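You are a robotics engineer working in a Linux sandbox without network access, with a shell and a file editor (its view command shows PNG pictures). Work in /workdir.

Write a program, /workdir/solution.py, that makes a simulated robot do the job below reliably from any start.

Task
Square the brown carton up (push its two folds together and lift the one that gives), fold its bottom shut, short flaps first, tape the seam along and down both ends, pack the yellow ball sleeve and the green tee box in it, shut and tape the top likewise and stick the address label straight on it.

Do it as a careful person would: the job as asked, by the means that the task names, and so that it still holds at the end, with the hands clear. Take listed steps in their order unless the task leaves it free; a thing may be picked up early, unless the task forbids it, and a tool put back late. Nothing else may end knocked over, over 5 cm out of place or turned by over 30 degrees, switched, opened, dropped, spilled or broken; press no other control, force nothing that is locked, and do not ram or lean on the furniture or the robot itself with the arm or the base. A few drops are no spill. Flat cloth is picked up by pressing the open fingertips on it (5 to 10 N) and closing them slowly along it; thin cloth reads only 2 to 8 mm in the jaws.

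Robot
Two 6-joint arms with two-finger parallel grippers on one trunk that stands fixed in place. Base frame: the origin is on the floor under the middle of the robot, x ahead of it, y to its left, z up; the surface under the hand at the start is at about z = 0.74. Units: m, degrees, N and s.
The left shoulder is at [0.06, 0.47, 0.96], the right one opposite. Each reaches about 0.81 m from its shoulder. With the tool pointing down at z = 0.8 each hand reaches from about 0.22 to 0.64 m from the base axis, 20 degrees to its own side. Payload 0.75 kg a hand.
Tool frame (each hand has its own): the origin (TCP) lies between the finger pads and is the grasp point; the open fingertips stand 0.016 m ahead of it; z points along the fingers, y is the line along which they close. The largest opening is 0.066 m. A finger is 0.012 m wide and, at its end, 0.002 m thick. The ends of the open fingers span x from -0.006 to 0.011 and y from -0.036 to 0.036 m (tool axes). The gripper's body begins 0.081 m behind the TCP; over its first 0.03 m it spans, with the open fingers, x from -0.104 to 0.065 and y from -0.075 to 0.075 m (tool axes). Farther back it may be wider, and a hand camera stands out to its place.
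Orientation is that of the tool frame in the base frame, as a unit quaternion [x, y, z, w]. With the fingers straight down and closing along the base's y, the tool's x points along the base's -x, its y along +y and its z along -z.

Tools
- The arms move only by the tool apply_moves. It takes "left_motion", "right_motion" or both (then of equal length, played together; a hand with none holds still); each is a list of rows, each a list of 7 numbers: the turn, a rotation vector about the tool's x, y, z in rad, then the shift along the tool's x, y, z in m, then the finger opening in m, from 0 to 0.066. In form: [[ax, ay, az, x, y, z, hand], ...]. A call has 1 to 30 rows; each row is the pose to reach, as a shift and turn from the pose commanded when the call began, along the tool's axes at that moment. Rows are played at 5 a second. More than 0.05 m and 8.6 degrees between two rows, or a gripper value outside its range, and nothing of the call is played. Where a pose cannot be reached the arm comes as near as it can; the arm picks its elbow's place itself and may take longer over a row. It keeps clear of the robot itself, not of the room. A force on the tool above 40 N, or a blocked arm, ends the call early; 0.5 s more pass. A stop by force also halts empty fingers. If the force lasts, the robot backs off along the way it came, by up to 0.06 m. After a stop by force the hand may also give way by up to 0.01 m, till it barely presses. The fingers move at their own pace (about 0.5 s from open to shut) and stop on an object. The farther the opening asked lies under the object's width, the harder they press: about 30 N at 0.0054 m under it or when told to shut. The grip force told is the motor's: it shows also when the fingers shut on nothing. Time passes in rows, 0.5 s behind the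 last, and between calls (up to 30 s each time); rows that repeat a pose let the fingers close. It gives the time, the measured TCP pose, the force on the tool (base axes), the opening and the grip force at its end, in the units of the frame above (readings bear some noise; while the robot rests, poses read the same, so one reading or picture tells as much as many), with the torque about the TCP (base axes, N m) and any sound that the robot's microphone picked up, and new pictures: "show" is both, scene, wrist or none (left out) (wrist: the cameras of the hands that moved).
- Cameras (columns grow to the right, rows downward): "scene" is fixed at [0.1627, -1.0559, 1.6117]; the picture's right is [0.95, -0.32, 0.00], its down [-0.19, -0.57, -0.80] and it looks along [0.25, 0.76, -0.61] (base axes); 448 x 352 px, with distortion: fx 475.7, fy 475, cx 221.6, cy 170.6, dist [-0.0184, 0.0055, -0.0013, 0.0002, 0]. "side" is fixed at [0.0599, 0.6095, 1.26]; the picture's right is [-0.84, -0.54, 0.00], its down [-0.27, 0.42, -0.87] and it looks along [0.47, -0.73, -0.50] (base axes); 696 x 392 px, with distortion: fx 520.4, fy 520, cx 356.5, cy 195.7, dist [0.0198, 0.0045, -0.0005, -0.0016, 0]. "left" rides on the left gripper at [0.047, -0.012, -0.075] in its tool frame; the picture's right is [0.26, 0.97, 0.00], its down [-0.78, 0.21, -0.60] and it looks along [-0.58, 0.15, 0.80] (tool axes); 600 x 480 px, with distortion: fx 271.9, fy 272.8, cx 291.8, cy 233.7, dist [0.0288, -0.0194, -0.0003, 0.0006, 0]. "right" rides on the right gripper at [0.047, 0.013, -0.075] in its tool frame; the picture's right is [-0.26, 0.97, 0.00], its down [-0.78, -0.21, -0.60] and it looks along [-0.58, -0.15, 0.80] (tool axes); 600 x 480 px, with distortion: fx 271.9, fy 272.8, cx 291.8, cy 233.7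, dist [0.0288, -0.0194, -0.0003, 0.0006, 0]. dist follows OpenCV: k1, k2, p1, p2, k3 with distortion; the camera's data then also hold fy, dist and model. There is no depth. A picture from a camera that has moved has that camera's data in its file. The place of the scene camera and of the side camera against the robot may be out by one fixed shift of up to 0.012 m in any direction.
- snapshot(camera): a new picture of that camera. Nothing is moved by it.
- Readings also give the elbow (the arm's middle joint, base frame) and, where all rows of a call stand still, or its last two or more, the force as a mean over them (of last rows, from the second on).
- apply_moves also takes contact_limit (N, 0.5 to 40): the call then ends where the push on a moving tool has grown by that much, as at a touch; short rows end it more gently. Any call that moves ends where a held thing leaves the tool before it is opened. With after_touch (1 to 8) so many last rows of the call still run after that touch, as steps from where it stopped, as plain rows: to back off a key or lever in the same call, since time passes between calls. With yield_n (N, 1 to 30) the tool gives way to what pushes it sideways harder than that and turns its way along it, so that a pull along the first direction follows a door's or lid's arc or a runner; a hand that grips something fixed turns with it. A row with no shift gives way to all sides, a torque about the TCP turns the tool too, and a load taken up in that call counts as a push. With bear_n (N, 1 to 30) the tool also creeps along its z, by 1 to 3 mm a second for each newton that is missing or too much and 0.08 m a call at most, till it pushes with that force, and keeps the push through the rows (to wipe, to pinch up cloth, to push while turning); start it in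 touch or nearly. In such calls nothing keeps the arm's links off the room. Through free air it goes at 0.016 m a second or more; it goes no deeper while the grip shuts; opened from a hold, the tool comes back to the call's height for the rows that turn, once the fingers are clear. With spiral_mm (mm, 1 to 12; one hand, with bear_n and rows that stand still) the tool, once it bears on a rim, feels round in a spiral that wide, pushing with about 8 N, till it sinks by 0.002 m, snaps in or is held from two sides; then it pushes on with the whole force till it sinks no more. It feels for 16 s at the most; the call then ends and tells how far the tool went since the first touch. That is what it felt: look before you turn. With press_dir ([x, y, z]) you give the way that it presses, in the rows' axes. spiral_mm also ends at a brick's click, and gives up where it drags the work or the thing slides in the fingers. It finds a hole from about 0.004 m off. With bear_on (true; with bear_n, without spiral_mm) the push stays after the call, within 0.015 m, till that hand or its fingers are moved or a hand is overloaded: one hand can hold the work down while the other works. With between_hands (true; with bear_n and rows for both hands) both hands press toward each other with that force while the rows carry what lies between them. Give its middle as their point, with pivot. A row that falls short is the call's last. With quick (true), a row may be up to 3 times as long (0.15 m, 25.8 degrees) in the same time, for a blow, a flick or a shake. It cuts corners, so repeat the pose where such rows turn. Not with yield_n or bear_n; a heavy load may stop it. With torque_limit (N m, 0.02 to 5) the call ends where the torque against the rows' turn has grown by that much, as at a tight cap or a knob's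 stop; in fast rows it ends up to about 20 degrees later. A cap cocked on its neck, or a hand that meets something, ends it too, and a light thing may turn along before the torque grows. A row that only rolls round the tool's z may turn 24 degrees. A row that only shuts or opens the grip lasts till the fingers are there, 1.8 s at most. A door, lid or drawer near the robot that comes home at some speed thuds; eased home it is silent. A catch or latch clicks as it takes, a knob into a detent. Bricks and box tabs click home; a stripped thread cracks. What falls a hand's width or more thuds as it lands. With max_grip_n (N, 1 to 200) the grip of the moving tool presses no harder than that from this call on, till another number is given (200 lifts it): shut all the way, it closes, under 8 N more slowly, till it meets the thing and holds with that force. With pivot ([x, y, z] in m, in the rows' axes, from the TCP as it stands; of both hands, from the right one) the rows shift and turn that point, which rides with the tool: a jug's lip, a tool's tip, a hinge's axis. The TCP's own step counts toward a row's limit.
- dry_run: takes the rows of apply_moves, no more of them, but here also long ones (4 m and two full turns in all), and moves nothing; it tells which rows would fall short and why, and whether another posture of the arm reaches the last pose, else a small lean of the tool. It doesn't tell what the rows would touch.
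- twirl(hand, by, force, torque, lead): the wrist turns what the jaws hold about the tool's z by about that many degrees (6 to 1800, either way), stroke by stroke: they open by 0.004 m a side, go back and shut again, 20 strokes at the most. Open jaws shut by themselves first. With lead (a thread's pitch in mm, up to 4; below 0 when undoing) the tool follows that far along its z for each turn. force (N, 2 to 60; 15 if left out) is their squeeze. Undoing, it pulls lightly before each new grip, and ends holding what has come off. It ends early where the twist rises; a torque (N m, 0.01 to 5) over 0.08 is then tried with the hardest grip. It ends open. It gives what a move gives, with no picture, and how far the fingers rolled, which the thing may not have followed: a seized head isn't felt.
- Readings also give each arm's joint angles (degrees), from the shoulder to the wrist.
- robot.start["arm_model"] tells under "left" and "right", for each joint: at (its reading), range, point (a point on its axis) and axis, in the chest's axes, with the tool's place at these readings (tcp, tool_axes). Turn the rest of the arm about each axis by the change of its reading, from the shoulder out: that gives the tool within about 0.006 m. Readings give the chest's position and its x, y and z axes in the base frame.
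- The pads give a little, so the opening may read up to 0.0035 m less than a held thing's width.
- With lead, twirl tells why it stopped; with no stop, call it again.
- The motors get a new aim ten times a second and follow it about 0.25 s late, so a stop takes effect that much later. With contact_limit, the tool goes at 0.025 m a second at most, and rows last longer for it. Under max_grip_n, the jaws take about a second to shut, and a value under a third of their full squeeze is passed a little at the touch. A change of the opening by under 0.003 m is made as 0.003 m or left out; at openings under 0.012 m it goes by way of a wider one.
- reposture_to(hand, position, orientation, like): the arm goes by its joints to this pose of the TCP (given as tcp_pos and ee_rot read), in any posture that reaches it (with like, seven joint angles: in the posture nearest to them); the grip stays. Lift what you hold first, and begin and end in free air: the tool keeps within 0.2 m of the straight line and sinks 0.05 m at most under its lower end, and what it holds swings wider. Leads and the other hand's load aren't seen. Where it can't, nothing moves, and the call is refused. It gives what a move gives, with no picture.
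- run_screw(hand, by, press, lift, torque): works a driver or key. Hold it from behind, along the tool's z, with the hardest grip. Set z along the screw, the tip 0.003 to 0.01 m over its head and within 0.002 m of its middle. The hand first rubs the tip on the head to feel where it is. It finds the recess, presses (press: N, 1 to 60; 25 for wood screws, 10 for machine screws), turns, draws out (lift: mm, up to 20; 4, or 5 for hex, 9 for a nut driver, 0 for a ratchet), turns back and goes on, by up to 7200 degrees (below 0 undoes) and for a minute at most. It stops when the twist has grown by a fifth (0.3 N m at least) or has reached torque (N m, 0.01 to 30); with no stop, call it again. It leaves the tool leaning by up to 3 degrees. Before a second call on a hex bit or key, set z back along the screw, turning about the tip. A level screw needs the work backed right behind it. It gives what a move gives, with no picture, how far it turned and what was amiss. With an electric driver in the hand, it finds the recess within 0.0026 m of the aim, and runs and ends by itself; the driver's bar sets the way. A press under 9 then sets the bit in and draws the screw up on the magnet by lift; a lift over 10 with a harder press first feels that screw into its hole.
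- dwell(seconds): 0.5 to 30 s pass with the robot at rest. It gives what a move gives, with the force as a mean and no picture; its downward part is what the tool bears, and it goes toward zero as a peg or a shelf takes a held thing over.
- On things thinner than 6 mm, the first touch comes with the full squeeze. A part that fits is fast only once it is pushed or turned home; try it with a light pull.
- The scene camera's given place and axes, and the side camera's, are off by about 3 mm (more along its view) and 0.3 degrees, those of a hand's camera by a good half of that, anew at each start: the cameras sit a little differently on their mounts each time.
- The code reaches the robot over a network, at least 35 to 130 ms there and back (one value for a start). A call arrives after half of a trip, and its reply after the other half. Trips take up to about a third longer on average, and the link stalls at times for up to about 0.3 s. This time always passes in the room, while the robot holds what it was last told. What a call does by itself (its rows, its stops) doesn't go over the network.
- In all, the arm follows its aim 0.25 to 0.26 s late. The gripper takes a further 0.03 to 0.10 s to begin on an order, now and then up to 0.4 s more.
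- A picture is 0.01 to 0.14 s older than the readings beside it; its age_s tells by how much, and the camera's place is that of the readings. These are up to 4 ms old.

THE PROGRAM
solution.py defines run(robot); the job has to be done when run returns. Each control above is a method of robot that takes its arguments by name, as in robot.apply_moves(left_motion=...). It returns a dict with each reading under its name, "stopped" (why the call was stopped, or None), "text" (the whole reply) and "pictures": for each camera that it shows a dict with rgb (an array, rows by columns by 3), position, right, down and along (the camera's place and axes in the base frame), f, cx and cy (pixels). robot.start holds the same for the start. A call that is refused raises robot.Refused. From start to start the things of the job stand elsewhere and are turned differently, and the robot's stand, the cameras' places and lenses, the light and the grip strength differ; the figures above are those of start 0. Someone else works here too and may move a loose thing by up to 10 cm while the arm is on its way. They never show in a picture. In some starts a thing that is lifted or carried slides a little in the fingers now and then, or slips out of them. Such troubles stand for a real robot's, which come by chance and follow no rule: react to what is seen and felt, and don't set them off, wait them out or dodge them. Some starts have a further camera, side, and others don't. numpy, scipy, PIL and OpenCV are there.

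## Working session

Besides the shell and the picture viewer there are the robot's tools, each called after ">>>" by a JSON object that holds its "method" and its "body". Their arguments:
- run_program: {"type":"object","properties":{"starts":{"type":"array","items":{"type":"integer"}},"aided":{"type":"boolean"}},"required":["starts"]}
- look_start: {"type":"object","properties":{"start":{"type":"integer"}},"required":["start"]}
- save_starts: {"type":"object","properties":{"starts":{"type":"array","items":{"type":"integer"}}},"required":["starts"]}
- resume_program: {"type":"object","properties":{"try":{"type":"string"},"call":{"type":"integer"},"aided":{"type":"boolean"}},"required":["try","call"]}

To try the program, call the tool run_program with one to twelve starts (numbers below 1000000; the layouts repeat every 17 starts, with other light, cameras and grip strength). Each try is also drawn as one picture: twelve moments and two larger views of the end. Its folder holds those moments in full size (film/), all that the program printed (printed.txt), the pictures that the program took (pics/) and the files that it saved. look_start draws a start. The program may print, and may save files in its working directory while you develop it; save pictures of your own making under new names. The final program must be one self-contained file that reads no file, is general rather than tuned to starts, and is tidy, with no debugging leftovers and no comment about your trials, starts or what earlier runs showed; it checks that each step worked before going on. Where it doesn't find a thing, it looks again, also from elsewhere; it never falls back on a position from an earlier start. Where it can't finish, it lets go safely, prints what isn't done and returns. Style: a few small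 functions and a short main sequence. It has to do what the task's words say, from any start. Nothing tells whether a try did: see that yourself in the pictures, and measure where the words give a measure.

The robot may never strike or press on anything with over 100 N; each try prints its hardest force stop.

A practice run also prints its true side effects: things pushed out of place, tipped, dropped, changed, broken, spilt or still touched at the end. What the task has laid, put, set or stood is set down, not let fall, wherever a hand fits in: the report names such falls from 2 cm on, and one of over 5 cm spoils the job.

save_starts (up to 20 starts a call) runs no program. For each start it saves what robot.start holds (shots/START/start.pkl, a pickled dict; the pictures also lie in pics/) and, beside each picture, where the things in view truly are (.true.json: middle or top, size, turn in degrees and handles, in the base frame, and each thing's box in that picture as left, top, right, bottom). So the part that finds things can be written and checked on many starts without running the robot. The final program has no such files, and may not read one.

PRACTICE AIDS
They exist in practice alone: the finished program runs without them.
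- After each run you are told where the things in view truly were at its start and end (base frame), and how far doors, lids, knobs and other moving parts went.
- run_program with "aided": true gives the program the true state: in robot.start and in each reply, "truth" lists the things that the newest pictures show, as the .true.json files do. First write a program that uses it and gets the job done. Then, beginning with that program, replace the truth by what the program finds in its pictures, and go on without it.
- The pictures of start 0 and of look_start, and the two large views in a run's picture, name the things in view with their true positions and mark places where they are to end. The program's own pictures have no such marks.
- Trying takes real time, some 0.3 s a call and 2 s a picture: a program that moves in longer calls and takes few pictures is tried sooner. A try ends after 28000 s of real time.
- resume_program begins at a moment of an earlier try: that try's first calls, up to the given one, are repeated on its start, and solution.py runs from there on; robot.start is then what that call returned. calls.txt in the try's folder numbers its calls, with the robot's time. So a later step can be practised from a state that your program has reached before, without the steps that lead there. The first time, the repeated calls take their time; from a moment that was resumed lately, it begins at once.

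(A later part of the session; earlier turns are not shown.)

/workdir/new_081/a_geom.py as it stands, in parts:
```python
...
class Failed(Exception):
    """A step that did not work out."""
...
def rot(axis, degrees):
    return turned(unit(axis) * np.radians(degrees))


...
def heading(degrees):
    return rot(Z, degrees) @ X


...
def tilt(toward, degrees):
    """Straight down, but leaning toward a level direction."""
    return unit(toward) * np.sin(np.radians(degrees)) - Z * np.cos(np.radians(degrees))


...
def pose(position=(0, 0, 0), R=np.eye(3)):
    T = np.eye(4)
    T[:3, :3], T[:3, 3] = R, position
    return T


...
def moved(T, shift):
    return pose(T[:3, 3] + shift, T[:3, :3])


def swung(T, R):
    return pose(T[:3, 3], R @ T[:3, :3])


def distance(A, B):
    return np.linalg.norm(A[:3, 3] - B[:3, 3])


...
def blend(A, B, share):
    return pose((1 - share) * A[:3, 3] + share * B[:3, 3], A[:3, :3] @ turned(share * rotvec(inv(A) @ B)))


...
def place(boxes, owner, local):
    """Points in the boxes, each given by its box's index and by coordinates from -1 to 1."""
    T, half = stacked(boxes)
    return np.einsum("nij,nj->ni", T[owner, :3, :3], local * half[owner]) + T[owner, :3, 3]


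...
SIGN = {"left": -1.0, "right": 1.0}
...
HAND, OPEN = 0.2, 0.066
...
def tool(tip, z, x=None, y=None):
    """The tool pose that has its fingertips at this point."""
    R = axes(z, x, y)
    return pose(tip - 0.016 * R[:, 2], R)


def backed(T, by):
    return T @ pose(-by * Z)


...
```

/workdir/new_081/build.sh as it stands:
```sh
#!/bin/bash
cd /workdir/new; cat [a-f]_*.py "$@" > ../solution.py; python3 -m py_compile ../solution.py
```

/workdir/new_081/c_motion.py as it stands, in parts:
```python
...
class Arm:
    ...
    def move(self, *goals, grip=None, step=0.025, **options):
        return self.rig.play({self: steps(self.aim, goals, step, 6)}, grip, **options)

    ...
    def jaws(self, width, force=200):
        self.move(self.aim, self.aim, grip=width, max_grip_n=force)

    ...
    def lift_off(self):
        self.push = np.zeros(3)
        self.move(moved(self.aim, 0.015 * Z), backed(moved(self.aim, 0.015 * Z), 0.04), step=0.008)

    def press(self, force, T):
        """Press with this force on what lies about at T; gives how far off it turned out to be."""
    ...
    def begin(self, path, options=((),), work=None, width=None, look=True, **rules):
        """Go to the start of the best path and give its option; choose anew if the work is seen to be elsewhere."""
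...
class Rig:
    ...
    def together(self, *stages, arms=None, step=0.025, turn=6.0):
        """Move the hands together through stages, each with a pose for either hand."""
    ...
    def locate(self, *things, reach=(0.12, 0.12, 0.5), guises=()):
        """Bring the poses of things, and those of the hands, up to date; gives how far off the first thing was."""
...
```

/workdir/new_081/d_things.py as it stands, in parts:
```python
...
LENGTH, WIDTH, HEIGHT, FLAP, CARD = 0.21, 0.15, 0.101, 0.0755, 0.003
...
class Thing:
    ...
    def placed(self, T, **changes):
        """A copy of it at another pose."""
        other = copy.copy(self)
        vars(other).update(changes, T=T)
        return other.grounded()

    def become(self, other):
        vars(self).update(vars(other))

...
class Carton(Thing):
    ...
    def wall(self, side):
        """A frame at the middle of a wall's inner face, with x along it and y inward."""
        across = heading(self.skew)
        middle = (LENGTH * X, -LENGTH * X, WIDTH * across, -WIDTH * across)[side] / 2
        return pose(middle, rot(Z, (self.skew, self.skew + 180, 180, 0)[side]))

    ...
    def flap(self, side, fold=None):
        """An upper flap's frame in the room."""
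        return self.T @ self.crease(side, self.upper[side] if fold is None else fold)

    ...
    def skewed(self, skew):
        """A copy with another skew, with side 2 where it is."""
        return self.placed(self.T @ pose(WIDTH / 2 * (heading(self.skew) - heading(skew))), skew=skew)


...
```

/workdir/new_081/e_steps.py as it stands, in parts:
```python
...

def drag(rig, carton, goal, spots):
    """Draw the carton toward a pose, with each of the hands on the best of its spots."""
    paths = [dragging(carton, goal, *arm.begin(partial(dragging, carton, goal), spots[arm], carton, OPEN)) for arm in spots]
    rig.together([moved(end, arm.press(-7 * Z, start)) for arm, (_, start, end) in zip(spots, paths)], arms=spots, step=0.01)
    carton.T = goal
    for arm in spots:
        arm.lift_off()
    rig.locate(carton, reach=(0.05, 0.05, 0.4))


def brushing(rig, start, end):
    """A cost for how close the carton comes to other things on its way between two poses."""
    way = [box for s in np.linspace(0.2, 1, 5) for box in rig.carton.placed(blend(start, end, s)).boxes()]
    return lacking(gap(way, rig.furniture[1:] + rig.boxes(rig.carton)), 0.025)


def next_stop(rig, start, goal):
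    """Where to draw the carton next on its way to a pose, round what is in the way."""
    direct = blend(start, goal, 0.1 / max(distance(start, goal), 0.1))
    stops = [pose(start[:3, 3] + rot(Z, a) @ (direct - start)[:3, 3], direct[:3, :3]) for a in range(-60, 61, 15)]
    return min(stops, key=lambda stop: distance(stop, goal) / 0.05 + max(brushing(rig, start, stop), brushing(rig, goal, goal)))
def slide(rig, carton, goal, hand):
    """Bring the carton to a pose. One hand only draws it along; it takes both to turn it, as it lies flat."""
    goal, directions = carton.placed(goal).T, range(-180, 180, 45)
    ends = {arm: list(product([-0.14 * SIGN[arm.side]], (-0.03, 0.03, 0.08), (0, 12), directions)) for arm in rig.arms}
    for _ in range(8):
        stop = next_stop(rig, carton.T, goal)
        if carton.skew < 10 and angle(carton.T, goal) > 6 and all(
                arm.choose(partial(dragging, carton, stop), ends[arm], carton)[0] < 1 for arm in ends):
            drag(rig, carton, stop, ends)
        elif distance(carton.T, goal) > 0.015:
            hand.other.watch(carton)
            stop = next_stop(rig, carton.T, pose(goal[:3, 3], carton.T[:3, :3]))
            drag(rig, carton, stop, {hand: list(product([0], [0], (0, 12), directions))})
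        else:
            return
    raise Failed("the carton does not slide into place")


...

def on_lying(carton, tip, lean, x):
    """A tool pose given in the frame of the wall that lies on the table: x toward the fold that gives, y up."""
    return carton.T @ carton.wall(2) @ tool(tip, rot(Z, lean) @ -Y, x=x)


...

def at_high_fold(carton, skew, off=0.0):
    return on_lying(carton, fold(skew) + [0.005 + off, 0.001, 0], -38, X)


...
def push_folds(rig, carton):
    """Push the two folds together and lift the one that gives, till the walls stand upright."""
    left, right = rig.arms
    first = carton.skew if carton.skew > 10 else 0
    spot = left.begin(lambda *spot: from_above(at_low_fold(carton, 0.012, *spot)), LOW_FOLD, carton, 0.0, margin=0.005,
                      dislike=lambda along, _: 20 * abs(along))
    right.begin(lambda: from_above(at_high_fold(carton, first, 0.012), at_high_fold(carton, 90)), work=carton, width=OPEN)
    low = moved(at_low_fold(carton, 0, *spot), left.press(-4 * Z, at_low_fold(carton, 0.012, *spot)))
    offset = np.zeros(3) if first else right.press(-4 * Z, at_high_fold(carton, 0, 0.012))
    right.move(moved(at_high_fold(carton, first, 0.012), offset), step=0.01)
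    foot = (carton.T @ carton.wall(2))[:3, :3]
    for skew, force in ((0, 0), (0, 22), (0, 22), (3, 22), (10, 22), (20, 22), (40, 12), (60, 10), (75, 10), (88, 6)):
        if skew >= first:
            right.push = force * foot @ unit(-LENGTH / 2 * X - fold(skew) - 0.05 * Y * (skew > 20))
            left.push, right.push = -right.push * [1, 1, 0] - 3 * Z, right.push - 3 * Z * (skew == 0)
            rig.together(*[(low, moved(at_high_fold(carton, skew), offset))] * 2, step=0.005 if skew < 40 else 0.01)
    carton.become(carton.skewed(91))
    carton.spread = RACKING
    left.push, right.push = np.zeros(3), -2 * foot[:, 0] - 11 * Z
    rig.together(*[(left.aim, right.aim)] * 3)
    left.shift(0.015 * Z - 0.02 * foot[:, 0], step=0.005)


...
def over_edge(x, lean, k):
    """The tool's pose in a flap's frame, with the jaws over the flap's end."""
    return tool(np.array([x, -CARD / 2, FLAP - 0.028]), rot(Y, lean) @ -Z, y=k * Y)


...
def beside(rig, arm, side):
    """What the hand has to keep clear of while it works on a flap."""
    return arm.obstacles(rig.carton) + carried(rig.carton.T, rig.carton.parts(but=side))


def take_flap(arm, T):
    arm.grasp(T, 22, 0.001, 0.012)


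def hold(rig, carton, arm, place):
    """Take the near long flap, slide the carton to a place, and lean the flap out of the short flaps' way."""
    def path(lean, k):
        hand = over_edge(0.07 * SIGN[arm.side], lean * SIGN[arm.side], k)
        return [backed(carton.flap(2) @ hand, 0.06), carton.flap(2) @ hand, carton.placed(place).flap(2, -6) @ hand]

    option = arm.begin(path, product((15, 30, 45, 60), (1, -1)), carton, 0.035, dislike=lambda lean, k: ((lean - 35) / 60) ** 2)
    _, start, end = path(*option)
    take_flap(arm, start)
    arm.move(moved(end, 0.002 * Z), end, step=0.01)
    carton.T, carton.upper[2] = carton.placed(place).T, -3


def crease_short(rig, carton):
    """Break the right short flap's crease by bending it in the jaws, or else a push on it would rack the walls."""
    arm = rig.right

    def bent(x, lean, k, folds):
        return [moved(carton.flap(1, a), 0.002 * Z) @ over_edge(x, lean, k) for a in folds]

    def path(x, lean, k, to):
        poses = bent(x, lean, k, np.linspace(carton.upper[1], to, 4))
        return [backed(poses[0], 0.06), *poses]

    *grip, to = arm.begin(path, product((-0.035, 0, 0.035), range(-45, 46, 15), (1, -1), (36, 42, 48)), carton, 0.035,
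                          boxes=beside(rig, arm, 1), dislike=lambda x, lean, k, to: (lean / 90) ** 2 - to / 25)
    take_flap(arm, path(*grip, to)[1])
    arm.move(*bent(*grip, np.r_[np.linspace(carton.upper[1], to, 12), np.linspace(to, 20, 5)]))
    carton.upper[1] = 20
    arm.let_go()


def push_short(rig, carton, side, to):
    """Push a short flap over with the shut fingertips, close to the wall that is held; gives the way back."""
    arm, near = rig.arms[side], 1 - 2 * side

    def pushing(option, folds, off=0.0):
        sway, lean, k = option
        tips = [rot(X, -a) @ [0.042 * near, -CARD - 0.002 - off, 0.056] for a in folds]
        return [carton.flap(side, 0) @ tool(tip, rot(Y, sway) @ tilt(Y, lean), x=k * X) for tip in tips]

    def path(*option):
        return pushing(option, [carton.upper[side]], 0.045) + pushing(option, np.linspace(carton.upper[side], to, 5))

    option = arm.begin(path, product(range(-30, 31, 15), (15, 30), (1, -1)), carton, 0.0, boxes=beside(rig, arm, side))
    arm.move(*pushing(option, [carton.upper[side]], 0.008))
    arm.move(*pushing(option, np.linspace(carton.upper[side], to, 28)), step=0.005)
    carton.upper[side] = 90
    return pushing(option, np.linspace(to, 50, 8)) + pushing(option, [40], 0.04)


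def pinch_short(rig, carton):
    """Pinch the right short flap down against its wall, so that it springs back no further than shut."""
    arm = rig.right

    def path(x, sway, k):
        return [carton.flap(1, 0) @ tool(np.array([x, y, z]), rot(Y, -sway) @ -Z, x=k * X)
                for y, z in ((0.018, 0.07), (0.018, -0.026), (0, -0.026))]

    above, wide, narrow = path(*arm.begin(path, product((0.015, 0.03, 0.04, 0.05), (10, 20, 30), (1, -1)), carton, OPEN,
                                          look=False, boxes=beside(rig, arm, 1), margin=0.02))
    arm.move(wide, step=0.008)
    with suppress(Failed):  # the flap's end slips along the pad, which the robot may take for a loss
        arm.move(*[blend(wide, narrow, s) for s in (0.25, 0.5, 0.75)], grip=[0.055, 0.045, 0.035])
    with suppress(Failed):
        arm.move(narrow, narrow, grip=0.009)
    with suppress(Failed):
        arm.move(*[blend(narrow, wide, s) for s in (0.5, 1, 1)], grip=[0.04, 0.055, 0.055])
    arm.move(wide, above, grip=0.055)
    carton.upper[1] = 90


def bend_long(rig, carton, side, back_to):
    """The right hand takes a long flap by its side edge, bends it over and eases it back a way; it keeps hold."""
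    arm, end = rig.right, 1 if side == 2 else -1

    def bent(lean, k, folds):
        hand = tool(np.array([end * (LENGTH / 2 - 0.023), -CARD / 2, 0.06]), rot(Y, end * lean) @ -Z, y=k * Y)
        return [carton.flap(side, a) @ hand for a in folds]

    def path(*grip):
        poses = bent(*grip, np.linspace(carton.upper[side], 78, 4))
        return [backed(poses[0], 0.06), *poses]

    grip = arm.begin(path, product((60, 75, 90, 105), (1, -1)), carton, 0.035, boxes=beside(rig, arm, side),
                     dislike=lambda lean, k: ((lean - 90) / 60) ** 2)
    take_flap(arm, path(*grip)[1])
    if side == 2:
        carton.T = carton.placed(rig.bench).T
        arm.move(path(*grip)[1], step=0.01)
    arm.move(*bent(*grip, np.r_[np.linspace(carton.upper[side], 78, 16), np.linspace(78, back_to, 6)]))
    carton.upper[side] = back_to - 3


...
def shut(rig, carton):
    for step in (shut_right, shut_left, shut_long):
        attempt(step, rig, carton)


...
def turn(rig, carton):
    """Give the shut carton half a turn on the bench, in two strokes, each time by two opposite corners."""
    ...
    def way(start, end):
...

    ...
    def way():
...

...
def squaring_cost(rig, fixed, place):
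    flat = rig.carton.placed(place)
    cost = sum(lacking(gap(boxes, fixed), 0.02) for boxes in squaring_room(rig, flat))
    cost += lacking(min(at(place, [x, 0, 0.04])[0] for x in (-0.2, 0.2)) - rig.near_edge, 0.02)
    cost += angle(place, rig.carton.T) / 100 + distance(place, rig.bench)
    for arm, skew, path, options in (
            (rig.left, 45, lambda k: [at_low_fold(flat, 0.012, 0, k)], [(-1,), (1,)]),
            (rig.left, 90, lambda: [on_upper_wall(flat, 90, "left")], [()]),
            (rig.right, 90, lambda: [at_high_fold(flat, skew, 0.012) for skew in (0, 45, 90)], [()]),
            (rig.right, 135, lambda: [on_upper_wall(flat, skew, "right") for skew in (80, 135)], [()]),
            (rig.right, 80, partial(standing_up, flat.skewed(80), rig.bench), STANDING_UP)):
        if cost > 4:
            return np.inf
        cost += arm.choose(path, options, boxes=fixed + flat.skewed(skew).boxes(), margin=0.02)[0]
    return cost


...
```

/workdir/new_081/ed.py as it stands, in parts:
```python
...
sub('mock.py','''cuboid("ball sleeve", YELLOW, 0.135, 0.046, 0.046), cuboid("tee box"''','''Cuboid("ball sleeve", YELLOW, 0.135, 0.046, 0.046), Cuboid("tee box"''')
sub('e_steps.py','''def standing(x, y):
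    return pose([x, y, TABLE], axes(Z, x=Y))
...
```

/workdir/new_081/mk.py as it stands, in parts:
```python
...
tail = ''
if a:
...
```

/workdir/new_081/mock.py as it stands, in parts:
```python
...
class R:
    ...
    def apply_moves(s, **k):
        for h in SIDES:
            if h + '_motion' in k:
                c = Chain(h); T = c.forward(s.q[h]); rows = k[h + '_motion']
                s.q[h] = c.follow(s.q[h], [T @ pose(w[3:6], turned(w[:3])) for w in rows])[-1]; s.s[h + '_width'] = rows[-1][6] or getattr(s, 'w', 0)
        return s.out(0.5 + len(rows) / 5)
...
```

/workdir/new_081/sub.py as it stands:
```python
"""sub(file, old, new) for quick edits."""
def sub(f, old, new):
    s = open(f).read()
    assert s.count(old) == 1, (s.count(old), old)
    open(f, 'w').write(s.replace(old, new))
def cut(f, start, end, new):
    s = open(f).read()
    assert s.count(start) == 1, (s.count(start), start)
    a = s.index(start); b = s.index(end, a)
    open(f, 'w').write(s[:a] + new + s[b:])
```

```bash
cd /workdir/new; cat > /tmp/e.py <<'E'
from sub import *
f = 'e_steps.py'
cut(f, 'def drag(rig, carton, goal, spots):', 'def brushing', '''def drag(rig, carton, goal, spots):
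    """Draw the carton toward a pose, with each of the hands on the best of its spots.

    The fingertips of a single hand draw best open and side by side; those of two hands are shut, so that it can turn."""
    def dislike(x, z, lean, toward):
        return lean / 100 + 3 * (len(spots) == 1) * abs(heading(toward + 90) @ (goal - carton.T)[:3, 3])

    path, ends = partial(dragging, carton, goal), []
    for arm, option in [(arm, arm.begin(path, spots[arm], carton, OPEN * (len(spots) == 1), dislike=dislike)) for arm in spots]:
        _, start, end = path(*option)
        ends.append(moved(end, arm.press(-7 * Z, start)))
        arm.push = arm.push + 3 * (end - start)[:3, 3] / max(distance(start, end), 0.02)
    rig.together(ends, arms=spots, step=0.01)
    carton.T = goal
    for arm in spots:
        arm.lift_off()
    rig.locate(carton, reach=(0.05, 0.05, 0.4))


''')
sub(f, '(-0.03, 0.03, 0.08), (0, 12), directions', '(-0.03, 0.03, 0.08), (0, 15, 30), directions')
cut(f, 'def on_lying(carton', 'def at_high_fold', '''def on_lying(carton, tip, lean, x, sway=0.0):
    """A tool pose given in the frame of the wall that lies on the table: x toward the fold that gives, y up."""
    return carton.T @ carton.wall(2) @ swung(tool(np.zeros(3), rot(Z, lean) @ -Y, x=x), np.eye(3)) if False else (
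        carton.T @ carton.wall(2) @ pose(tip, rot(Y, sway)) @ tool(np.zeros(3), rot(Z, lean) @ -Y, x=x))


def at_low_fold(carton, off, along, sway, k):
    return on_lying(carton, np.array([-LENGTH / 2 - 0.001 - off, -CARD, along]), 45, k * Z, sway)


LOW_FOLD = list(product((0, -0.015, 0.015), (0, -20, 20), (-1, 1)))


''')
sub(f, '''    return carton.T @ carton.wall(2) @ swung(tool(np.zeros(3), rot(Z, lean) @ -Y, x=x), np.eye(3)) if False else (
        carton.T @ carton.wall(2) @ pose(tip, rot(Y, sway)) @ tool(np.zeros(3), rot(Z, lean) @ -Y, x=x))''',
 '''    return carton.T @ carton.wall(2) @ pose(tip, rot(Y, sway)) @ tool(np.zeros(3), rot(Z, lean) @ -Y, x=x)''')
sub(f, 'dislike=lambda along, _: 20 * abs(along))', 'dislike=lambda along, sway, _: 20 * abs(along) + abs(sway) / 50)')
sub(f, 'lambda k: [at_low_fold(flat, 0.012, 0, k)]', 'lambda k: [at_low_fold(flat, 0.012, 0, 0, k)]')
# flaps
cut(f, 'def hold(rig, carton, arm, place):', 'def crease_short', '''def hold(rig, carton, arm, place):
    """Take the near long flap and slide the carton to a place.

    Once the carton has a floor, and so cannot tip or rack, the flap is also leant out of the short flaps' way."""
    def path(lean, k):
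        hand = over_edge(0.07 * SIGN[arm.side], lean * SIGN[arm.side], k)
        there = carton.placed(place).flap(2, -6 if carton.lower.any() else None)
        return [backed(carton.flap(2) @ hand, 0.06), carton.flap(2) @ hand, there @ hand]

    option = arm.begin(path, product((15, 30, 45, 60), (1, -1)), carton, 0.035, dislike=lambda lean, k: ((lean - 35) / 60) ** 2)
    _, start, end = path(*option)
    take_flap(arm, start)
    arm.move(moved(end, 0.002 * Z), end, step=0.01)
    carton.T, carton.upper[2] = carton.placed(place).T, -2


''')
cut(f, 'def push_short(', 'def bend_long', '''def push_short(rig, carton, side, to):
    """Push a short flap over with the shut fingertips; gives the way back.

    They push near its end and close to the wall that is held, for there they rack the walls the least."""
    arm, near = rig.arms[side], 1 - 2 * side

    def pushing(option, folds, off=0.0):
        sway, lean, k = option
        tips = [rot(X, -a) @ [0.056 * near, -CARD - 0.002 - off, 0.063] for a in folds]
        return [carton.skewed(90).flap(side, 0) @ tool(tip, rot(Y, -near * sway) @ tilt(Y, lean), x=k * X) for tip in tips]

    def folds(count):
        return np.linspace(min(carton.upper[side], 30), to, count)

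    option = arm.begin(lambda *option: pushing(option, folds(1), 0.045) + pushing(option, folds(5)), product((18, 24), (15, 30), (1, -1)),
                       carton, 0.0, boxes=beside(rig, arm, side), dislike=lambda sway, lean, k: sway / 100)
    arm.move(*pushing(option, folds(1), 0.012))
    arm.move(*pushing(option, folds(28)), step=0.005)
    carton.become(carton.skewed(88))
    carton.upper[side] = 90
    return pushing(option, np.linspace(to, 50, 8)) + pushing(option, [40], 0.04)


def pinch_short(rig, carton):
    """Pinch the right short flap down against its wall, so that it springs back no further than shut."""
    arm = rig.right

    def path(x, sway, k):
        return [carton.flap(1, 0) @ tool(np.array([x, y, z]), rot(Y, -sway) @ -Z, x=k * X)
                for y, z in ((0.018, 0.07), (0.018, -0.026), (0, -0.026))]

    above, wide, narrow = path(*arm.begin(path, product((0.015, 0.03, 0.04, 0.05), (10, 20, 30), (1, -1)), carton, OPEN,
                                          look=False, boxes=beside(rig, arm, 1), margin=0.02))
    arm.move(wide, step=0.008)
    with suppress(Failed):  # the flap's end slips along the pad, which the robot may take for a loss
        arm.move(*[blend(wide, narrow, s) for s in (0.25, 0.5, 0.75)], grip=[0.055, 0.045, 0.035])
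    with suppress(Failed):
        arm.move(narrow, narrow, grip=0.009)
    with suppress(Failed):
        arm.jaws(0, 10)
    doubled = arm.width > 1.5 * CARD
    with suppress(Failed):
        arm.move(*[blend(narrow, wide, s) for s in (0.5, 1, 1)], grip=[0.04, 0.055, 0.055], max_grip_n=200)
    arm.move(wide, above, grip=0.055)
    carton.upper[1] = 90 if doubled else 10
    if not doubled:
        raise Failed("the short flap has not gone down")


''')
E
python3 /tmp/e.py && ./build.sh && time python3 mock.py 5 6 16 15 4 9
```

```text
--- layout 5
places [340 -130] [330 30] [360 -220] 100 [490 250] 0 [490 340] 0
FAILED #133 Failed: the short flap has not gone down

--- layout 6
   why: 20 of 42 options have postures
   why: 0.34 [-0.5, 30.0, 0.0, 0.02] body label feeder 9 front tee box 8 front label feeder -3 front furniture0 5
   why: 0.34 [0.5, -30.0, 180.0, 0.02] body label feeder 9 front tee box 8 front label feeder -3 front furniture0 5
  l park/pick cost 1.75 [-0.5, 45.0, 0.0, 0.02] [  32   52   65   51   64 -103]
places [350 -40] [350 30] [360 -195] 90 [520 310] 0 [550 220] 0
   why: 3 of 10 options have postures
   why: 0.08 [-10, 1] body furniture1 7 body other 1 front carton -7
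   why: 0.10 [-20, 1] body furniture1 5 body other 0 front carton -7
  r stand_up cost 1.84 [-10, 1] [102  18 136 -81  78  66]
FAILED #132 Failed: the short flap has not gone down

--- layout 16
places [400 -40] [400 30] [420 -120] 100 [550 250] 0 [550 160] 180
FAILED #147 Failed: the short flap has not gone down

--- layout 15
  l park/pick cost 1.59 [-0.5, 30.0, 180.0, 0.02] [ 40  58  47  31  70 -84]
places [460 -50] [460 30] [420 -145] 90 [580 280] -45 [430 310] 180
  r stand_up cost 1.52 [-35, 1] [  79   15  149 -133   66   86]
FAILED #141 Failed: the short flap has not gone down

--- layout 4
places [410 -40] [410 30] [440 -145] 100 [490 400] 180 [550 310] 180
FAILED #125 Failed: the short flap has not gone down

--- layout 9
places [360 -40] [360 30] [400 -95] 110 [520 310] 180 [490 400] 0
FAILED #134 Failed: the short flap has not gone down

real	1m32.625s
user	2m55.059s
sys	0m0.380s
```

```bash
cd /workdir/new; cat > /tmp/e.py <<'E'
from sub import *
f = 'e_steps.py'
sub(f, 'carton.become(carton.skewed(88))', 'carton.become(carton.skewed(90))')
sub(f, ', grip=[0.04, 0.055, 0.055], max_grip_n=200)', ', grip=[0.04, 0.055, 0.055])')
sub('mock.py', "getattr(s, 'w', 0)", "(0.006 if k.get('max_grip_n') == 10 else getattr(s, 'w', 0))")
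E
python3 /tmp/e.py && ./build.sh && time python3 mock.py 5 6 | grep -v why; python3 mk.py
```

```text
--- layout 5
places [340 -130] [330 30] [360 -220] 100 [490 250] 0 [490 340] 0
DONE #604 t=1017 cpu=64
--- layout 6
  l park/pick cost 1.75 [-0.5, 45.0, 0.0, 0.02] [  32   52   65   51   64 -103]
places [350 -40] [350 30] [360 -195] 90 [520 310] 0 [550 220] 0
  r stand_up cost 1.84 [-10, 1] [102  18 136 -81  78  66]
DONE #625 t=1053 cpu=72
real	1m13.060s
user	2m16.955s
sys	0m0.128s
```

>>> {"method": "run_program", "body": {"starts": [22,23,25,20,21], "aided": true}}

```text
start 22: the program ran to its end; ended at 731 s after 575 calls; force stops 0; side effects: mail carton front bottom is still touched; picture: runs/086_start22/film.png
truly, at the start (base frame, m): brown carton middle [0.482, -0.173, 0.742], turned -90.0 degrees; yellow ball sleeve middle [0.285, 0.143, 0.763], turned -111.0 degrees; brown carton inside top [0.437, -0.173, 0.818], turned -90.0 degrees; green tee box middle [0.378, 0.068, 0.755], turned 93.0 degrees; address label middle [0.489, 0.018, 0.815], turned -87.0 degrees; label feeder middle [0.524, 0.019, 0.777], turned -87.0 degrees; brown carton back bottom flap middle [0.394, -0.324, 0.751], turned to 0.0 degrees (shut 90.0, open 0.0); brown carton front bottom flap middle [0.393, -0.174, 0.742], turned to 0.0 degrees (shut 90.0, open 0.0); brown carton left bottom flap middle [0.397, -0.143, 0.748], turned to 0.0 degrees (shut 90.0, open 0.0); brown carton right bottom flap middle [0.398, -0.354, 0.744], turned to -0.0 degrees (shut 90.0, open 0.0); brown carton back wall middle [0.483, -0.323, 0.751], turned to 178.0 degrees (shut 90.0, open 0.0); brown carton left wall middle [0.482, -0.143, 0.748], turned to 2.0 degrees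 (shut 90.0, open 0.0); brown carton right wall middle [0.483, -0.353, 0.744], turned to 2.0 degrees (shut 90.0, open 0.0); brown carton back top flap middle [0.572, -0.322, 0.751], turned to 0.0 degrees (shut 90.0, open 0.0); brown carton left top flap middle [0.567, -0.142, 0.748], turned to 0.0 degrees (shut 90.0, open 0.0); brown carton front top flap middle [0.571, -0.172, 0.742], turned to 0.0 degrees (shut 90.0, open 0.0)
truly, at the end (base frame, m): brown carton middle [0.269, -0.123, 0.866], turned -89.0 degrees; yellow ball sleeve middle [0.494, 0.253, 0.763], turned 1.0 degrees; brown carton inside top [0.346, -0.122, 0.911], turned -89.0 degrees; green tee box middle [0.495, 0.343, 0.755], turned -180.0 degrees; address label middle [0.489, 0.018, 0.815], turned -88.0 degrees; brown carton left bottom flap middle [0.345, -0.053, 0.913], turned to 90.0 degrees (shut 90.0, open 0.0); brown carton left wall middle [0.345, -0.015, 0.866], turned to 90.3 degrees (shut 90.0, open 0.0); brown carton back bottom flap middle [0.385, -0.121, 0.917], turned to 90.3 degrees (shut 90.0, open 0.0); brown carton front bottom flap middle [0.307, -0.123, 0.917], turned to 90.3 degrees (shut 90.0, open 0.0); brown carton back wall middle [0.423, -0.12, 0.866], turned to 89.7 degrees (shut 90.0, open 0.0); brown carton right bottom flap middle [0.347, -0.191, 0.913], turned to 91.1 degrees (shut 90.0, open 0.0); brown carton left top flap middle [0.345, -0.017, 0.782], turned to 3.4 degrees (shut 90.0, open 0.0); brown carton back top flap middle [0.422, -0.12, 0.778], turned to 1.4 degrees (shut 90.0, open 0.0); brown carton right wall middle [0.348, -0.229, 0.866], turned to 90.3 degrees (shut 90.0, open 0.0); brown carton front top flap middle [0.269, -0.123, 0.778], turned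 to 0.1 degrees (shut 90.0, open 0.0); brown carton right top flap middle [0.348, -0.228, 0.782], turned to 0.9 degrees (shut 90.0, open 0.0)
truly, parts that move: brown carton back bottom flap turns from 90 (shut) to 0 (open) degrees: 0 at the start, -3 to 90.4 on the way, 90.3 at the end; brown carton front bottom flap turns from 90 (shut) to 0 (open) degrees: 0 at the start, -12.7 to 90.3 on the way, 90.3 at the end; brown carton left bottom flap turns from 90 (shut) to 0 (open) degrees: 0 at the start, 0 to 99.7 on the way, 90 at the end; brown carton right bottom flap turns from 90 (shut) to 0 (open) degrees: -0 at the start, -0.1 to 172 on the way, 91.1 at the end; brown carton back wall turns from 90 (shut) to 0 (open) degrees: 178 at the start, 45 to 178 on the way, 89.7 at the end; brown carton left wall turns from 90 (shut) to 0 (open) degrees: 2 at the start, 2 to 135 on the way, 90.3 at the end; brown carton right wall turns from 90 (shut) to 0 (open) degrees: 2 at the start, 2 to 135 on the way, 90.3 at the end; brown carton back top flap turns from 90 (shut) to 0 (open) degrees: 0 at the start, -6.8 to 1.6 on the way, 1.4 at the end

start 23: the program ran to its end; ended at 957 s after 793 calls; force stops 1, the hardest at 40 N; side effects: mail carton back bottom is still touched; mail carton front bottom is still touched; picture: runs/086_start23/film.png
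truly, at the start (base frame, m): brown carton middle [0.478, -0.213, 0.742], turned -112.0 degrees; yellow ball sleeve middle [0.314, 0.039, 0.763], turned -45.0 degrees; brown carton inside top [0.437, -0.196, 0.818], turned -112.0 degrees; green tee box middle [0.459, 0.028, 0.755], turned 68.0 degrees; address label middle [0.562, -0.001, 0.815], turned -99.0 degrees; brown carton back bottom flap middle [0.339, -0.318, 0.751], turned to 0.0 degrees (shut 90.0, open 0.0); brown carton right bottom flap middle [0.332, -0.348, 0.744], turned to -0.0 degrees (shut 90.0, open 0.0); brown carton back wall middle [0.422, -0.352, 0.751], turned to 178.0 degrees (shut 90.0, open 0.0); brown carton front bottom flap middle [0.395, -0.179, 0.742], turned to 0.0 degrees (shut 90.0, open 0.0); brown carton left bottom flap middle [0.41, -0.153, 0.748], turned to 0.0 degrees (shut 90.0, open 0.0); brown carton left wall middle [0.489, -0.185, 0.748], turned to 2.0 degrees (shut 90.0, open 0.0); brown carton back top flap middle [0.504, -0.385, 0.751], turned to 0.0 degrees (shut 90.0, open 0.0); brown carton front top flap middle [0.56, -0.246, 0.742], turned to 0.0 degrees (shut 90.0, open 0.0); brown carton left top flap middle [0.568, -0.217, 0.748], turned to 0.0 degrees (shut 90.0, open 0.0); label feeder middle [0.597, -0.007, 0.777], turned -99.0 degrees
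truly, at the end (base frame, m): brown carton middle [0.277, -0.035, 0.866], turned -88.0 degrees; yellow ball sleeve middle [0.523, 0.312, 0.763], turned 0.0 degrees; brown carton inside top [0.354, -0.033, 0.911], turned -88.0 degrees; green tee box middle [0.555, 0.225, 0.755], turned 179.0 degrees; address label middle [0.562, 0.0, 0.815], turned -100.0 degrees; brown carton left bottom flap middle [0.352, 0.037, 0.913], turned to 89.7 degrees (shut 90.0, open 0.0); brown carton left wall middle [0.351, 0.075, 0.866], turned to 90.3 degrees (shut 90.0, open 0.0); brown carton back bottom flap middle [0.392, -0.03, 0.917], turned to 89.8 degrees (shut 90.0, open 0.0); brown carton front bottom flap middle [0.315, -0.034, 0.917], turned to 90.0 degrees (shut 90.0, open 0.0); brown carton back wall middle [0.431, -0.029, 0.866], turned to 89.7 degrees (shut 90.0, open 0.0); red tape gun middle [0.466, -0.666, 0.769], turned 38.0 degrees; brown carton right bottom flap middle [0.356, -0.101, 0.912], turned to 91.8 degrees (shut 90.0, open 0.0); brown carton left top flap middle [0.351, 0.075, 0.782], turned to 0.2 degrees (shut 90.0, open 0.0); brown carton back top flap middle [0.43, -0.029, 0.778], turned to 0.4 degrees (shut 90.0, open 0.0); brown carton front top flap middle [0.278, -0.035, 0.778], turned to 1.2 degrees (shut 90.0, open 0.0); brown carton right wall middle [0.357, -0.139, 0.866], turned to 90.3 degrees (shut 90.0, open 0.0)
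truly, parts that move: brown carton back bottom flap turns from 90 (shut) to 0 (open) degrees: 0 at the start, -2.5 to 90.3 on the way, 89.8 at the end; brown carton right bottom flap turns from 90 (shut) to 0 (open) degrees: -0 at the start, -0.1 to 172 on the way, 91.8 at the end; brown carton back wall turns from 90 (shut) to 0 (open) degrees: 178 at the start, 46.2 to 178 on the way, 89.7 at the end; brown carton front bottom flap turns from 90 (shut) to 0 (open) degrees: 0 at the start, -0.1 to 90.3 on the way, 90 at the end; brown carton left bottom flap turns from 90 (shut) to 0 (open) degrees: 0 at the start, -7.1 to 99.2 on the way, 89.7 at the end; brown carton left wall turns from 90 (shut) to 0 (open) degrees: 2 at the start, 2 to 133.8 on the way, 90.3 at the end; brown carton back top flap turns from 90 (shut) to 0 (open) degrees: 0 at the start, -0.1 to 3.8 on the way, 0.4 at the end; brown carton front top flap turns from 90 (shut) to 0 (open) degrees: 0 at the start, -7.1 to 1.6 on the way, 1.2 at the end

start 25: the program ran to its end; ended at 1506 s after 1225 calls; force stops 0; side effects: none; picture: runs/086_start25/film.png
truly, at the start (base frame, m): brown carton middle [0.4, -0.173, 0.742], turned -71.0 degrees; yellow ball sleeve middle [0.339, 0.072, 0.763], turned 125.0 degrees; brown carton inside top [0.358, -0.188, 0.818], turned -71.0 degrees; green tee box middle [0.491, 0.137, 0.755], turned -112.0 degrees; address label middle [0.624, 0.046, 0.815], turned -103.0 degrees; brown carton left bottom flap middle [0.31, -0.173, 0.748], turned to 0.0 degrees (shut 90.0, open 0.0); brown carton left wall middle [0.39, -0.145, 0.748], turned to 2.0 degrees (shut 90.0, open 0.0); brown carton front bottom flap middle [0.316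, -0.203, 0.742], turned to 0.0 degrees (shut 90.0, open 0.0); brown carton back bottom flap middle [0.365, -0.344, 0.751], turned to 0.0 degrees (shut 90.0, open 0.0); brown carton back wall middle [0.449, -0.315, 0.751], turned to 178.0 degrees (shut 90.0, open 0.0); brown carton left top flap middle [0.47, -0.117, 0.748], turned to 0.0 degrees (shut 90.0, open 0.0); brown carton front top flap middle [0.484, -0.144, 0.742], turned to 0.0 degrees (shut 90.0, open 0.0); brown carton right bottom flap middle [0.379, -0.371, 0.744], turned to -0.0 degrees (shut 90.0, open 0.0); brown carton right wall middle [0.459, -0.344, 0.744], turned to 2.0 degrees (shut 90.0, open 0.0); brown carton back top flap middle [0.533, -0.286, 0.751], turned to 0.0 degrees (shut 90.0, open 0.0); brown carton right top flap middle [0.539, -0.316, 0.744], turned to -0.0 degrees (shut 90.0, open 0.0)
truly, at the end (base frame, m): brown carton middle [0.489, -0.037, 0.792], turned -89.0 degrees; address label middle [0.373, -0.037, 0.845], turned -176.0 degrees; brown carton right top flap middle [0.414, -0.108, 0.839], turned to 90.0 degrees (shut 90.0, open 0.0); brown carton left top flap middle [0.411, 0.03, 0.837], turned to 93.5 degrees (shut 90.0, open 0.0); brown carton back top flap middle [0.374, -0.04, 0.843], turned to 90.3 degrees (shut 90.0, open 0.0); brown carton right wall middle [0.415, -0.146, 0.792], turned to 90.0 degrees (shut 90.0, open 0.0); brown carton left wall middle [0.41, 0.068, 0.792], turned to 90.0 degrees (shut 90.0, open 0.0); brown carton front top flap middle [0.451, -0.038, 0.843], turned to 90.2 degrees (shut 90.0, open 0.0); brown carton back wall middle [0.336, -0.041, 0.792], turned to 90.0 degrees (shut 90.0, open 0.0); label feeder middle [0.659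, 0.038, 0.777], turned -103.0 degrees
truly, parts that move: brown carton left bottom flap turns from 90 (shut) to 0 (open) degrees: 0 at the start, -1.4 to 98.1 on the way, 89.7 at the end; brown carton left wall turns from 90 (shut) to 0 (open) degrees: 2 at the start, 2 to 134.5 on the way, 90 at the end; brown carton front bottom flap turns from 90 (shut) to 0 (open) degrees: 0 at the start, -0.7 to 90.3 on the way, 89.9 at the end; brown carton back bottom flap turns from 90 (shut) to 0 (open) degrees: 0 at the start, -5.3 to 90.3 on the way, 89.7 at the end; brown carton back wall turns from 90 (shut) to 0 (open) degrees: 178 at the start, 45.5 to 178 on the way, 90 at the end; brown carton left top flap turns from 90 (shut) to 0 (open) degrees: 0 at the start, 0 to 172 on the way, 93.5 at the end; brown carton front top flap turns from 90 (shut) to 0 (open) degrees: 0 at the start, -5.4 to 90.3 on the way, 90.2 at the end; brown carton right bottom flap turns from 90 (shut) to 0 (open) degrees: -0 at the start, -0 to 172 on the way, 89.7 at the end

start 20: the program ran to its end; ended at 475 s after 397 calls; force stops 0; side effects: none; picture: runs/086_start20/film.png
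truly, at the start (base frame, m): brown carton middle [0.513, -0.203, 0.742], turned -71.0 degrees; yellow ball sleeve middle [0.392, 0.049, 0.763], turned 103.0 degrees; brown carton inside top [0.471, -0.217, 0.818], turned -71.0 degrees; green tee box middle [0.508, 0.063, 0.755], turned 39.0 degrees; address label middle [0.613, 0.077, 0.815], turned -98.0 degrees; brown carton left bottom flap middle [0.423, -0.202, 0.748], turned to 0.0 degrees (shut 90.0, open 0.0); brown carton front bottom flap middle [0.429, -0.232, 0.742], turned to 0.0 degrees (shut 90.0, open 0.0); brown carton back bottom flap middle [0.478, -0.373, 0.751], turned to 0.0 degrees (shut 90.0, open 0.0); brown carton left wall middle [0.503, -0.174, 0.748], turned to 2.0 degrees (shut 90.0, open 0.0); brown carton right bottom flap middle [0.492, -0.401, 0.744], turned to -0.0 degrees (shut 90.0, open 0.0); brown carton back wall middle [0.562, -0.344, 0.751], turned to 178.0 degrees (shut 90.0, open 0.0); brown carton left top flap middle [0.583, -0.146, 0.748], turned to 0.0 degrees (shut 90.0, open 0.0); brown carton front top flap middle [0.597, -0.173, 0.742], turned to 0.0 degrees (shut 90.0, open 0.0); brown carton back top flap middle [0.646, -0.315, 0.751], turned to 0.0 degrees (shut 90.0, open 0.0); label feeder middle [0.648, 0.072, 0.777], turned -98.0 degrees; red tape gun middle [0.56, -0.551, 0.769], turned 24.0 degrees
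truly, at the end (base frame, m): brown carton middle [0.441, 0.096, 0.742], turned -102.0 degrees; yellow ball sleeve middle [0.489, 0.339, 0.763], turned -179.0 degrees; brown carton inside top [0.397, 0.105, 0.818], turned -102.0 degrees; green tee box middle [0.547, 0.251, 0.755], turned -180.0 degrees; address label middle [0.613, 0.077, 0.815], turned -98.0 degrees; brown carton back wall middle [0.419, -0.009, 0.85], turned to 135.7 degrees (shut 90.0, open 0.0); brown carton back bottom flap middle [0.332, 0.009, 0.85], turned to 0.3 degrees (shut 90.0, open 0.0); brown carton left bottom flap middle [0.369, 0.165, 0.797], turned to 0.4 degrees (shut 90.0, open 0.0); brown carton back top flap middle [0.506, -0.027, 0.85], turned to 0.1 degrees (shut 90.0, open 0.0); brown carton right wall middle [0.408, -0.061, 0.795], turned to 44.3 degrees (shut 90.0, open 0.0); brown carton left wall middle [0.452, 0.147, 0.797], turned to 44.3 degrees (shut 90.0, open 0.0); brown carton right bottom flap middle [0.325, -0.043, 0.795], turned to -0.1 degrees (shut 90.0, open 0.0); brown carton right top flap middle [0.491, -0.078, 0.795], turned to 0.0 degrees (shut 90.0, open 0.0); brown carton left top flap middle [0.535, 0.131, 0.798], turned to -1.4 degrees (shut 90.0, open 0.0); brown carton front bottom flap middle [0.354, 0.114, 0.743], turned to 1.2 degrees (shut 90.0, open 0.0); brown carton front top flap middle [0.528, 0.078, 0.742], turned to 1.0 degrees (shut 90.0, open 0.0)
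truly, parts that move: brown carton left bottom flap turns from 90 (shut) to 0 (open) degrees: 0 at the start, 0 to 0.5 on the way, 0.4 at the end; brown carton front bottom flap turns from 90 (shut) to 0 (open) degrees: 0 at the start, -0.1 to 1.2 on the way, 1.2 at the end; brown carton back bottom flap turns from 90 (shut) to 0 (open) degrees: 0 at the start, 0 to 0.3 on the way, 0.3 at the end; brown carton left wall turns from 90 (shut) to 0 (open) degrees: 2 at the start, 2 to 101.5 on the way, 44.3 at the end; brown carton right bottom flap turns from 90 (shut) to 0 (open) degrees: -0 at the start, -0.1 to -0 on the way, -0.1 at the end; brown carton back wall turns from 90 (shut) to 0 (open) degrees: 178 at the start, 78.5 to 178 on the way, 135.7 at the end; brown carton left top flap turns from 90 (shut) to 0 (open) degrees: 0 at the start, -1.4 to 0.1 on the way, -1.4 at the end; brown carton front top flap turns from 90 (shut) to 0 (open) degrees: 0 at the start, 0 to 1 on the way, 1 at the end

start 21: the program ran to its end; ended at 1438 s after 1179 calls; force stops 0; side effects: none; picture: runs/086_start21/film.png
truly, at the start (base frame, m): yellow ball sleeve middle [0.33, 0.104, 0.763], turned 106.0 degrees; brown carton inside top [0.424, -0.131, 0.818], turned -123.0 degrees; green tee box middle [0.466, 0.112, 0.755], turned 16.0 degrees; address label middle [0.589, 0.095, 0.815], turned -63.0 degrees; brown carton left bottom flap middle [0.406, -0.084, 0.748], turned to 0.0 degrees (shut 90.0, open 0.0); brown carton back bottom flap middle [0.305, -0.233, 0.751], turned to 0.0 degrees (shut 90.0, open 0.0); brown carton front bottom flap middle [0.386, -0.107, 0.742], turned to 0.0 degrees (shut 90.0, open 0.0); brown carton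 right bottom flap middle [0.291, -0.26, 0.744], turned to -0.0 degrees (shut 90.0, open 0.0); brown carton back wall middle [0.379, -0.281, 0.751], turned to 178.0 degrees (shut 90.0, open 0.0); brown carton right wall middle [0.362, -0.307, 0.744], turned to 2.0 degrees (shut 90.0, open 0.0); brown carton left wall middle [0.477, -0.131, 0.748], turned to 2.0 degrees (shut 90.0, open 0.0); label feeder middle [0.621, 0.111, 0.777], turned -63.0 degrees; brown carton back top flap middle [0.453, -0.33, 0.751], turned to 0.0 degrees (shut 90.0, open 0.0); brown carton right top flap middle [0.434, -0.353, 0.744], turned to -0.0 degrees (shut 90.0, open 0.0); brown carton front top flap middle [0.535, -0.204, 0.742], turned to 0.0 degrees (shut 90.0, open 0.0); brown carton left top flap middle [0.548, -0.177, 0.748], turned to 0.0 degrees (shut 90.0, open 0.0)
truly, at the end (base frame, m): brown carton middle [0.483, -0.039, 0.792], turned -87.0 degrees; address label middle [0.37, -0.039, 0.845], turned -175.0 degrees; brown carton right top flap middle [0.41, -0.111, 0.839], turned to 90.0 degrees (shut 90.0, open 0.0); brown carton left top flap middle [0.403, 0.026, 0.839], turned to 90.0 degrees (shut 90.0, open 0.0); brown carton back top flap middle [0.368, -0.045, 0.843], turned to 90.3 degrees (shut 90.0, open 0.0); brown carton right wall middle [0.412, -0.15, 0.792], turned to 90.1 degrees (shut 90.0, open 0.0); brown carton left wall middle [0.401, 0.064, 0.792], turned to 90.1 degrees (shut 90.0, open 0.0); brown carton front top flap middle [0.445, -0.041, 0.843], turned to 90.2 degrees (shut 90.0, open 0.0); brown carton back wall middle [0.33, -0.046, 0.792], turned to 89.9 degrees (shut 90.0, open 0.0); brown carton back bottom flap middle [0.368, -0.045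, 0.742], turned to 90.0 degrees (shut 90.0, open 0.0); brown carton front bottom flap middle [0.445, -0.041, 0.742], turned to 90.0 degrees (shut 90.0, open 0.0); label feeder middle [0.621, 0.111, 0.777], turned -63.0 degrees
truly, parts that move: brown carton left bottom flap turns from 90 (shut) to 0 (open) degrees: 0 at the start, -2.3 to 101.4 on the way, 89.7 at the end; brown carton back bottom flap turns from 90 (shut) to 0 (open) degrees: 0 at the start, -3.1 to 90.3 on the way, 90 at the end; brown carton front bottom flap turns from 90 (shut) to 0 (open) degrees: 0 at the start, 0 to 90.3 on the way, 90 at the end; brown carton right bottom flap turns from 90 (shut) to 0 (open) degrees: -0 at the start, -0 to 172 on the way, 89.7 at the end; brown carton back wall turns from 90 (shut) to 0 (open) degrees: 178 at the start, 45.1 to 178 on the way, 89.9 at the end; brown carton right wall turns from 90 (shut) to 0 (open) degrees: 2 at the start, 2 to 134.9 on the way, 90.1 at the end; brown carton left wall turns from 90 (shut) to 0 (open) degrees: 2 at the start, 2 to 134.9 on the way, 90.1 at the end; brown carton back top flap turns from 90 (shut) to 0 (open) degrees: 0 at the start, -1.7 to 90.3 on the way, 90.3 at the end
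```

```bash
cd /workdir; ./sm.sh 086_start22 | cut -c1-160 | head -50
```

```text
--- 086_start22
== 4 square carton #150 t=222 cpu=68
 #275 see square/overbend carton 0.69 0.15 0.28 0.14 d=78 [0 -1 0] [0 0 0] [334 -140] 82 sk 81 err [-4 0 -2] 1 w80
 #300 see square carton 0.86 d=49 [1 -1 1] [-2 1 -2] [312 -175] 77 sk 81 err [-6 -1 0] 0 w81 t 4 0 0 -1
== 9 shut_long carton #435 t=575 cpu=113
 #453 see shut_long/on_flaps carton 0.69 0.3 0.68 0.68 d=17 [3 0 1] [-3 0 2] [344 -125] 90 sk 91 [90 90 59 27] err [-6 -2 -1] 1 w92 b 87 91 59 21 t 3 0 1 0
== 11 tape_strip tape gun #470 t=614 cpu=119
 #525 shows tape_strip/taped 0.89
 #530 shows tape_strip/taped 0.00
Beginning a step anew, as the tape has gaps.
 #550 travel/repose heard: thud
 #550 STOP roll_up/travel stopped (right hand): the held thing left the tool; the commanded pose is now the measured one
Beginning a step anew, as the right arm was stopped on its way.
 #559 LOST tape tape gun [0.0, 0.06, 0.09, 0.13] sc ri le si
 #565 LOST tape tape gun [0.0, 0.11, 0.06, 0.07] sc ri le si
 #570 LOST tape tape gun [0.0, 0.0, 0.0, 0.0] ri le si
FAILED #570 <run_path>.Failed: the tape gun is lost

end w90 b 90 91 90 90 t 3 1 0 1
```

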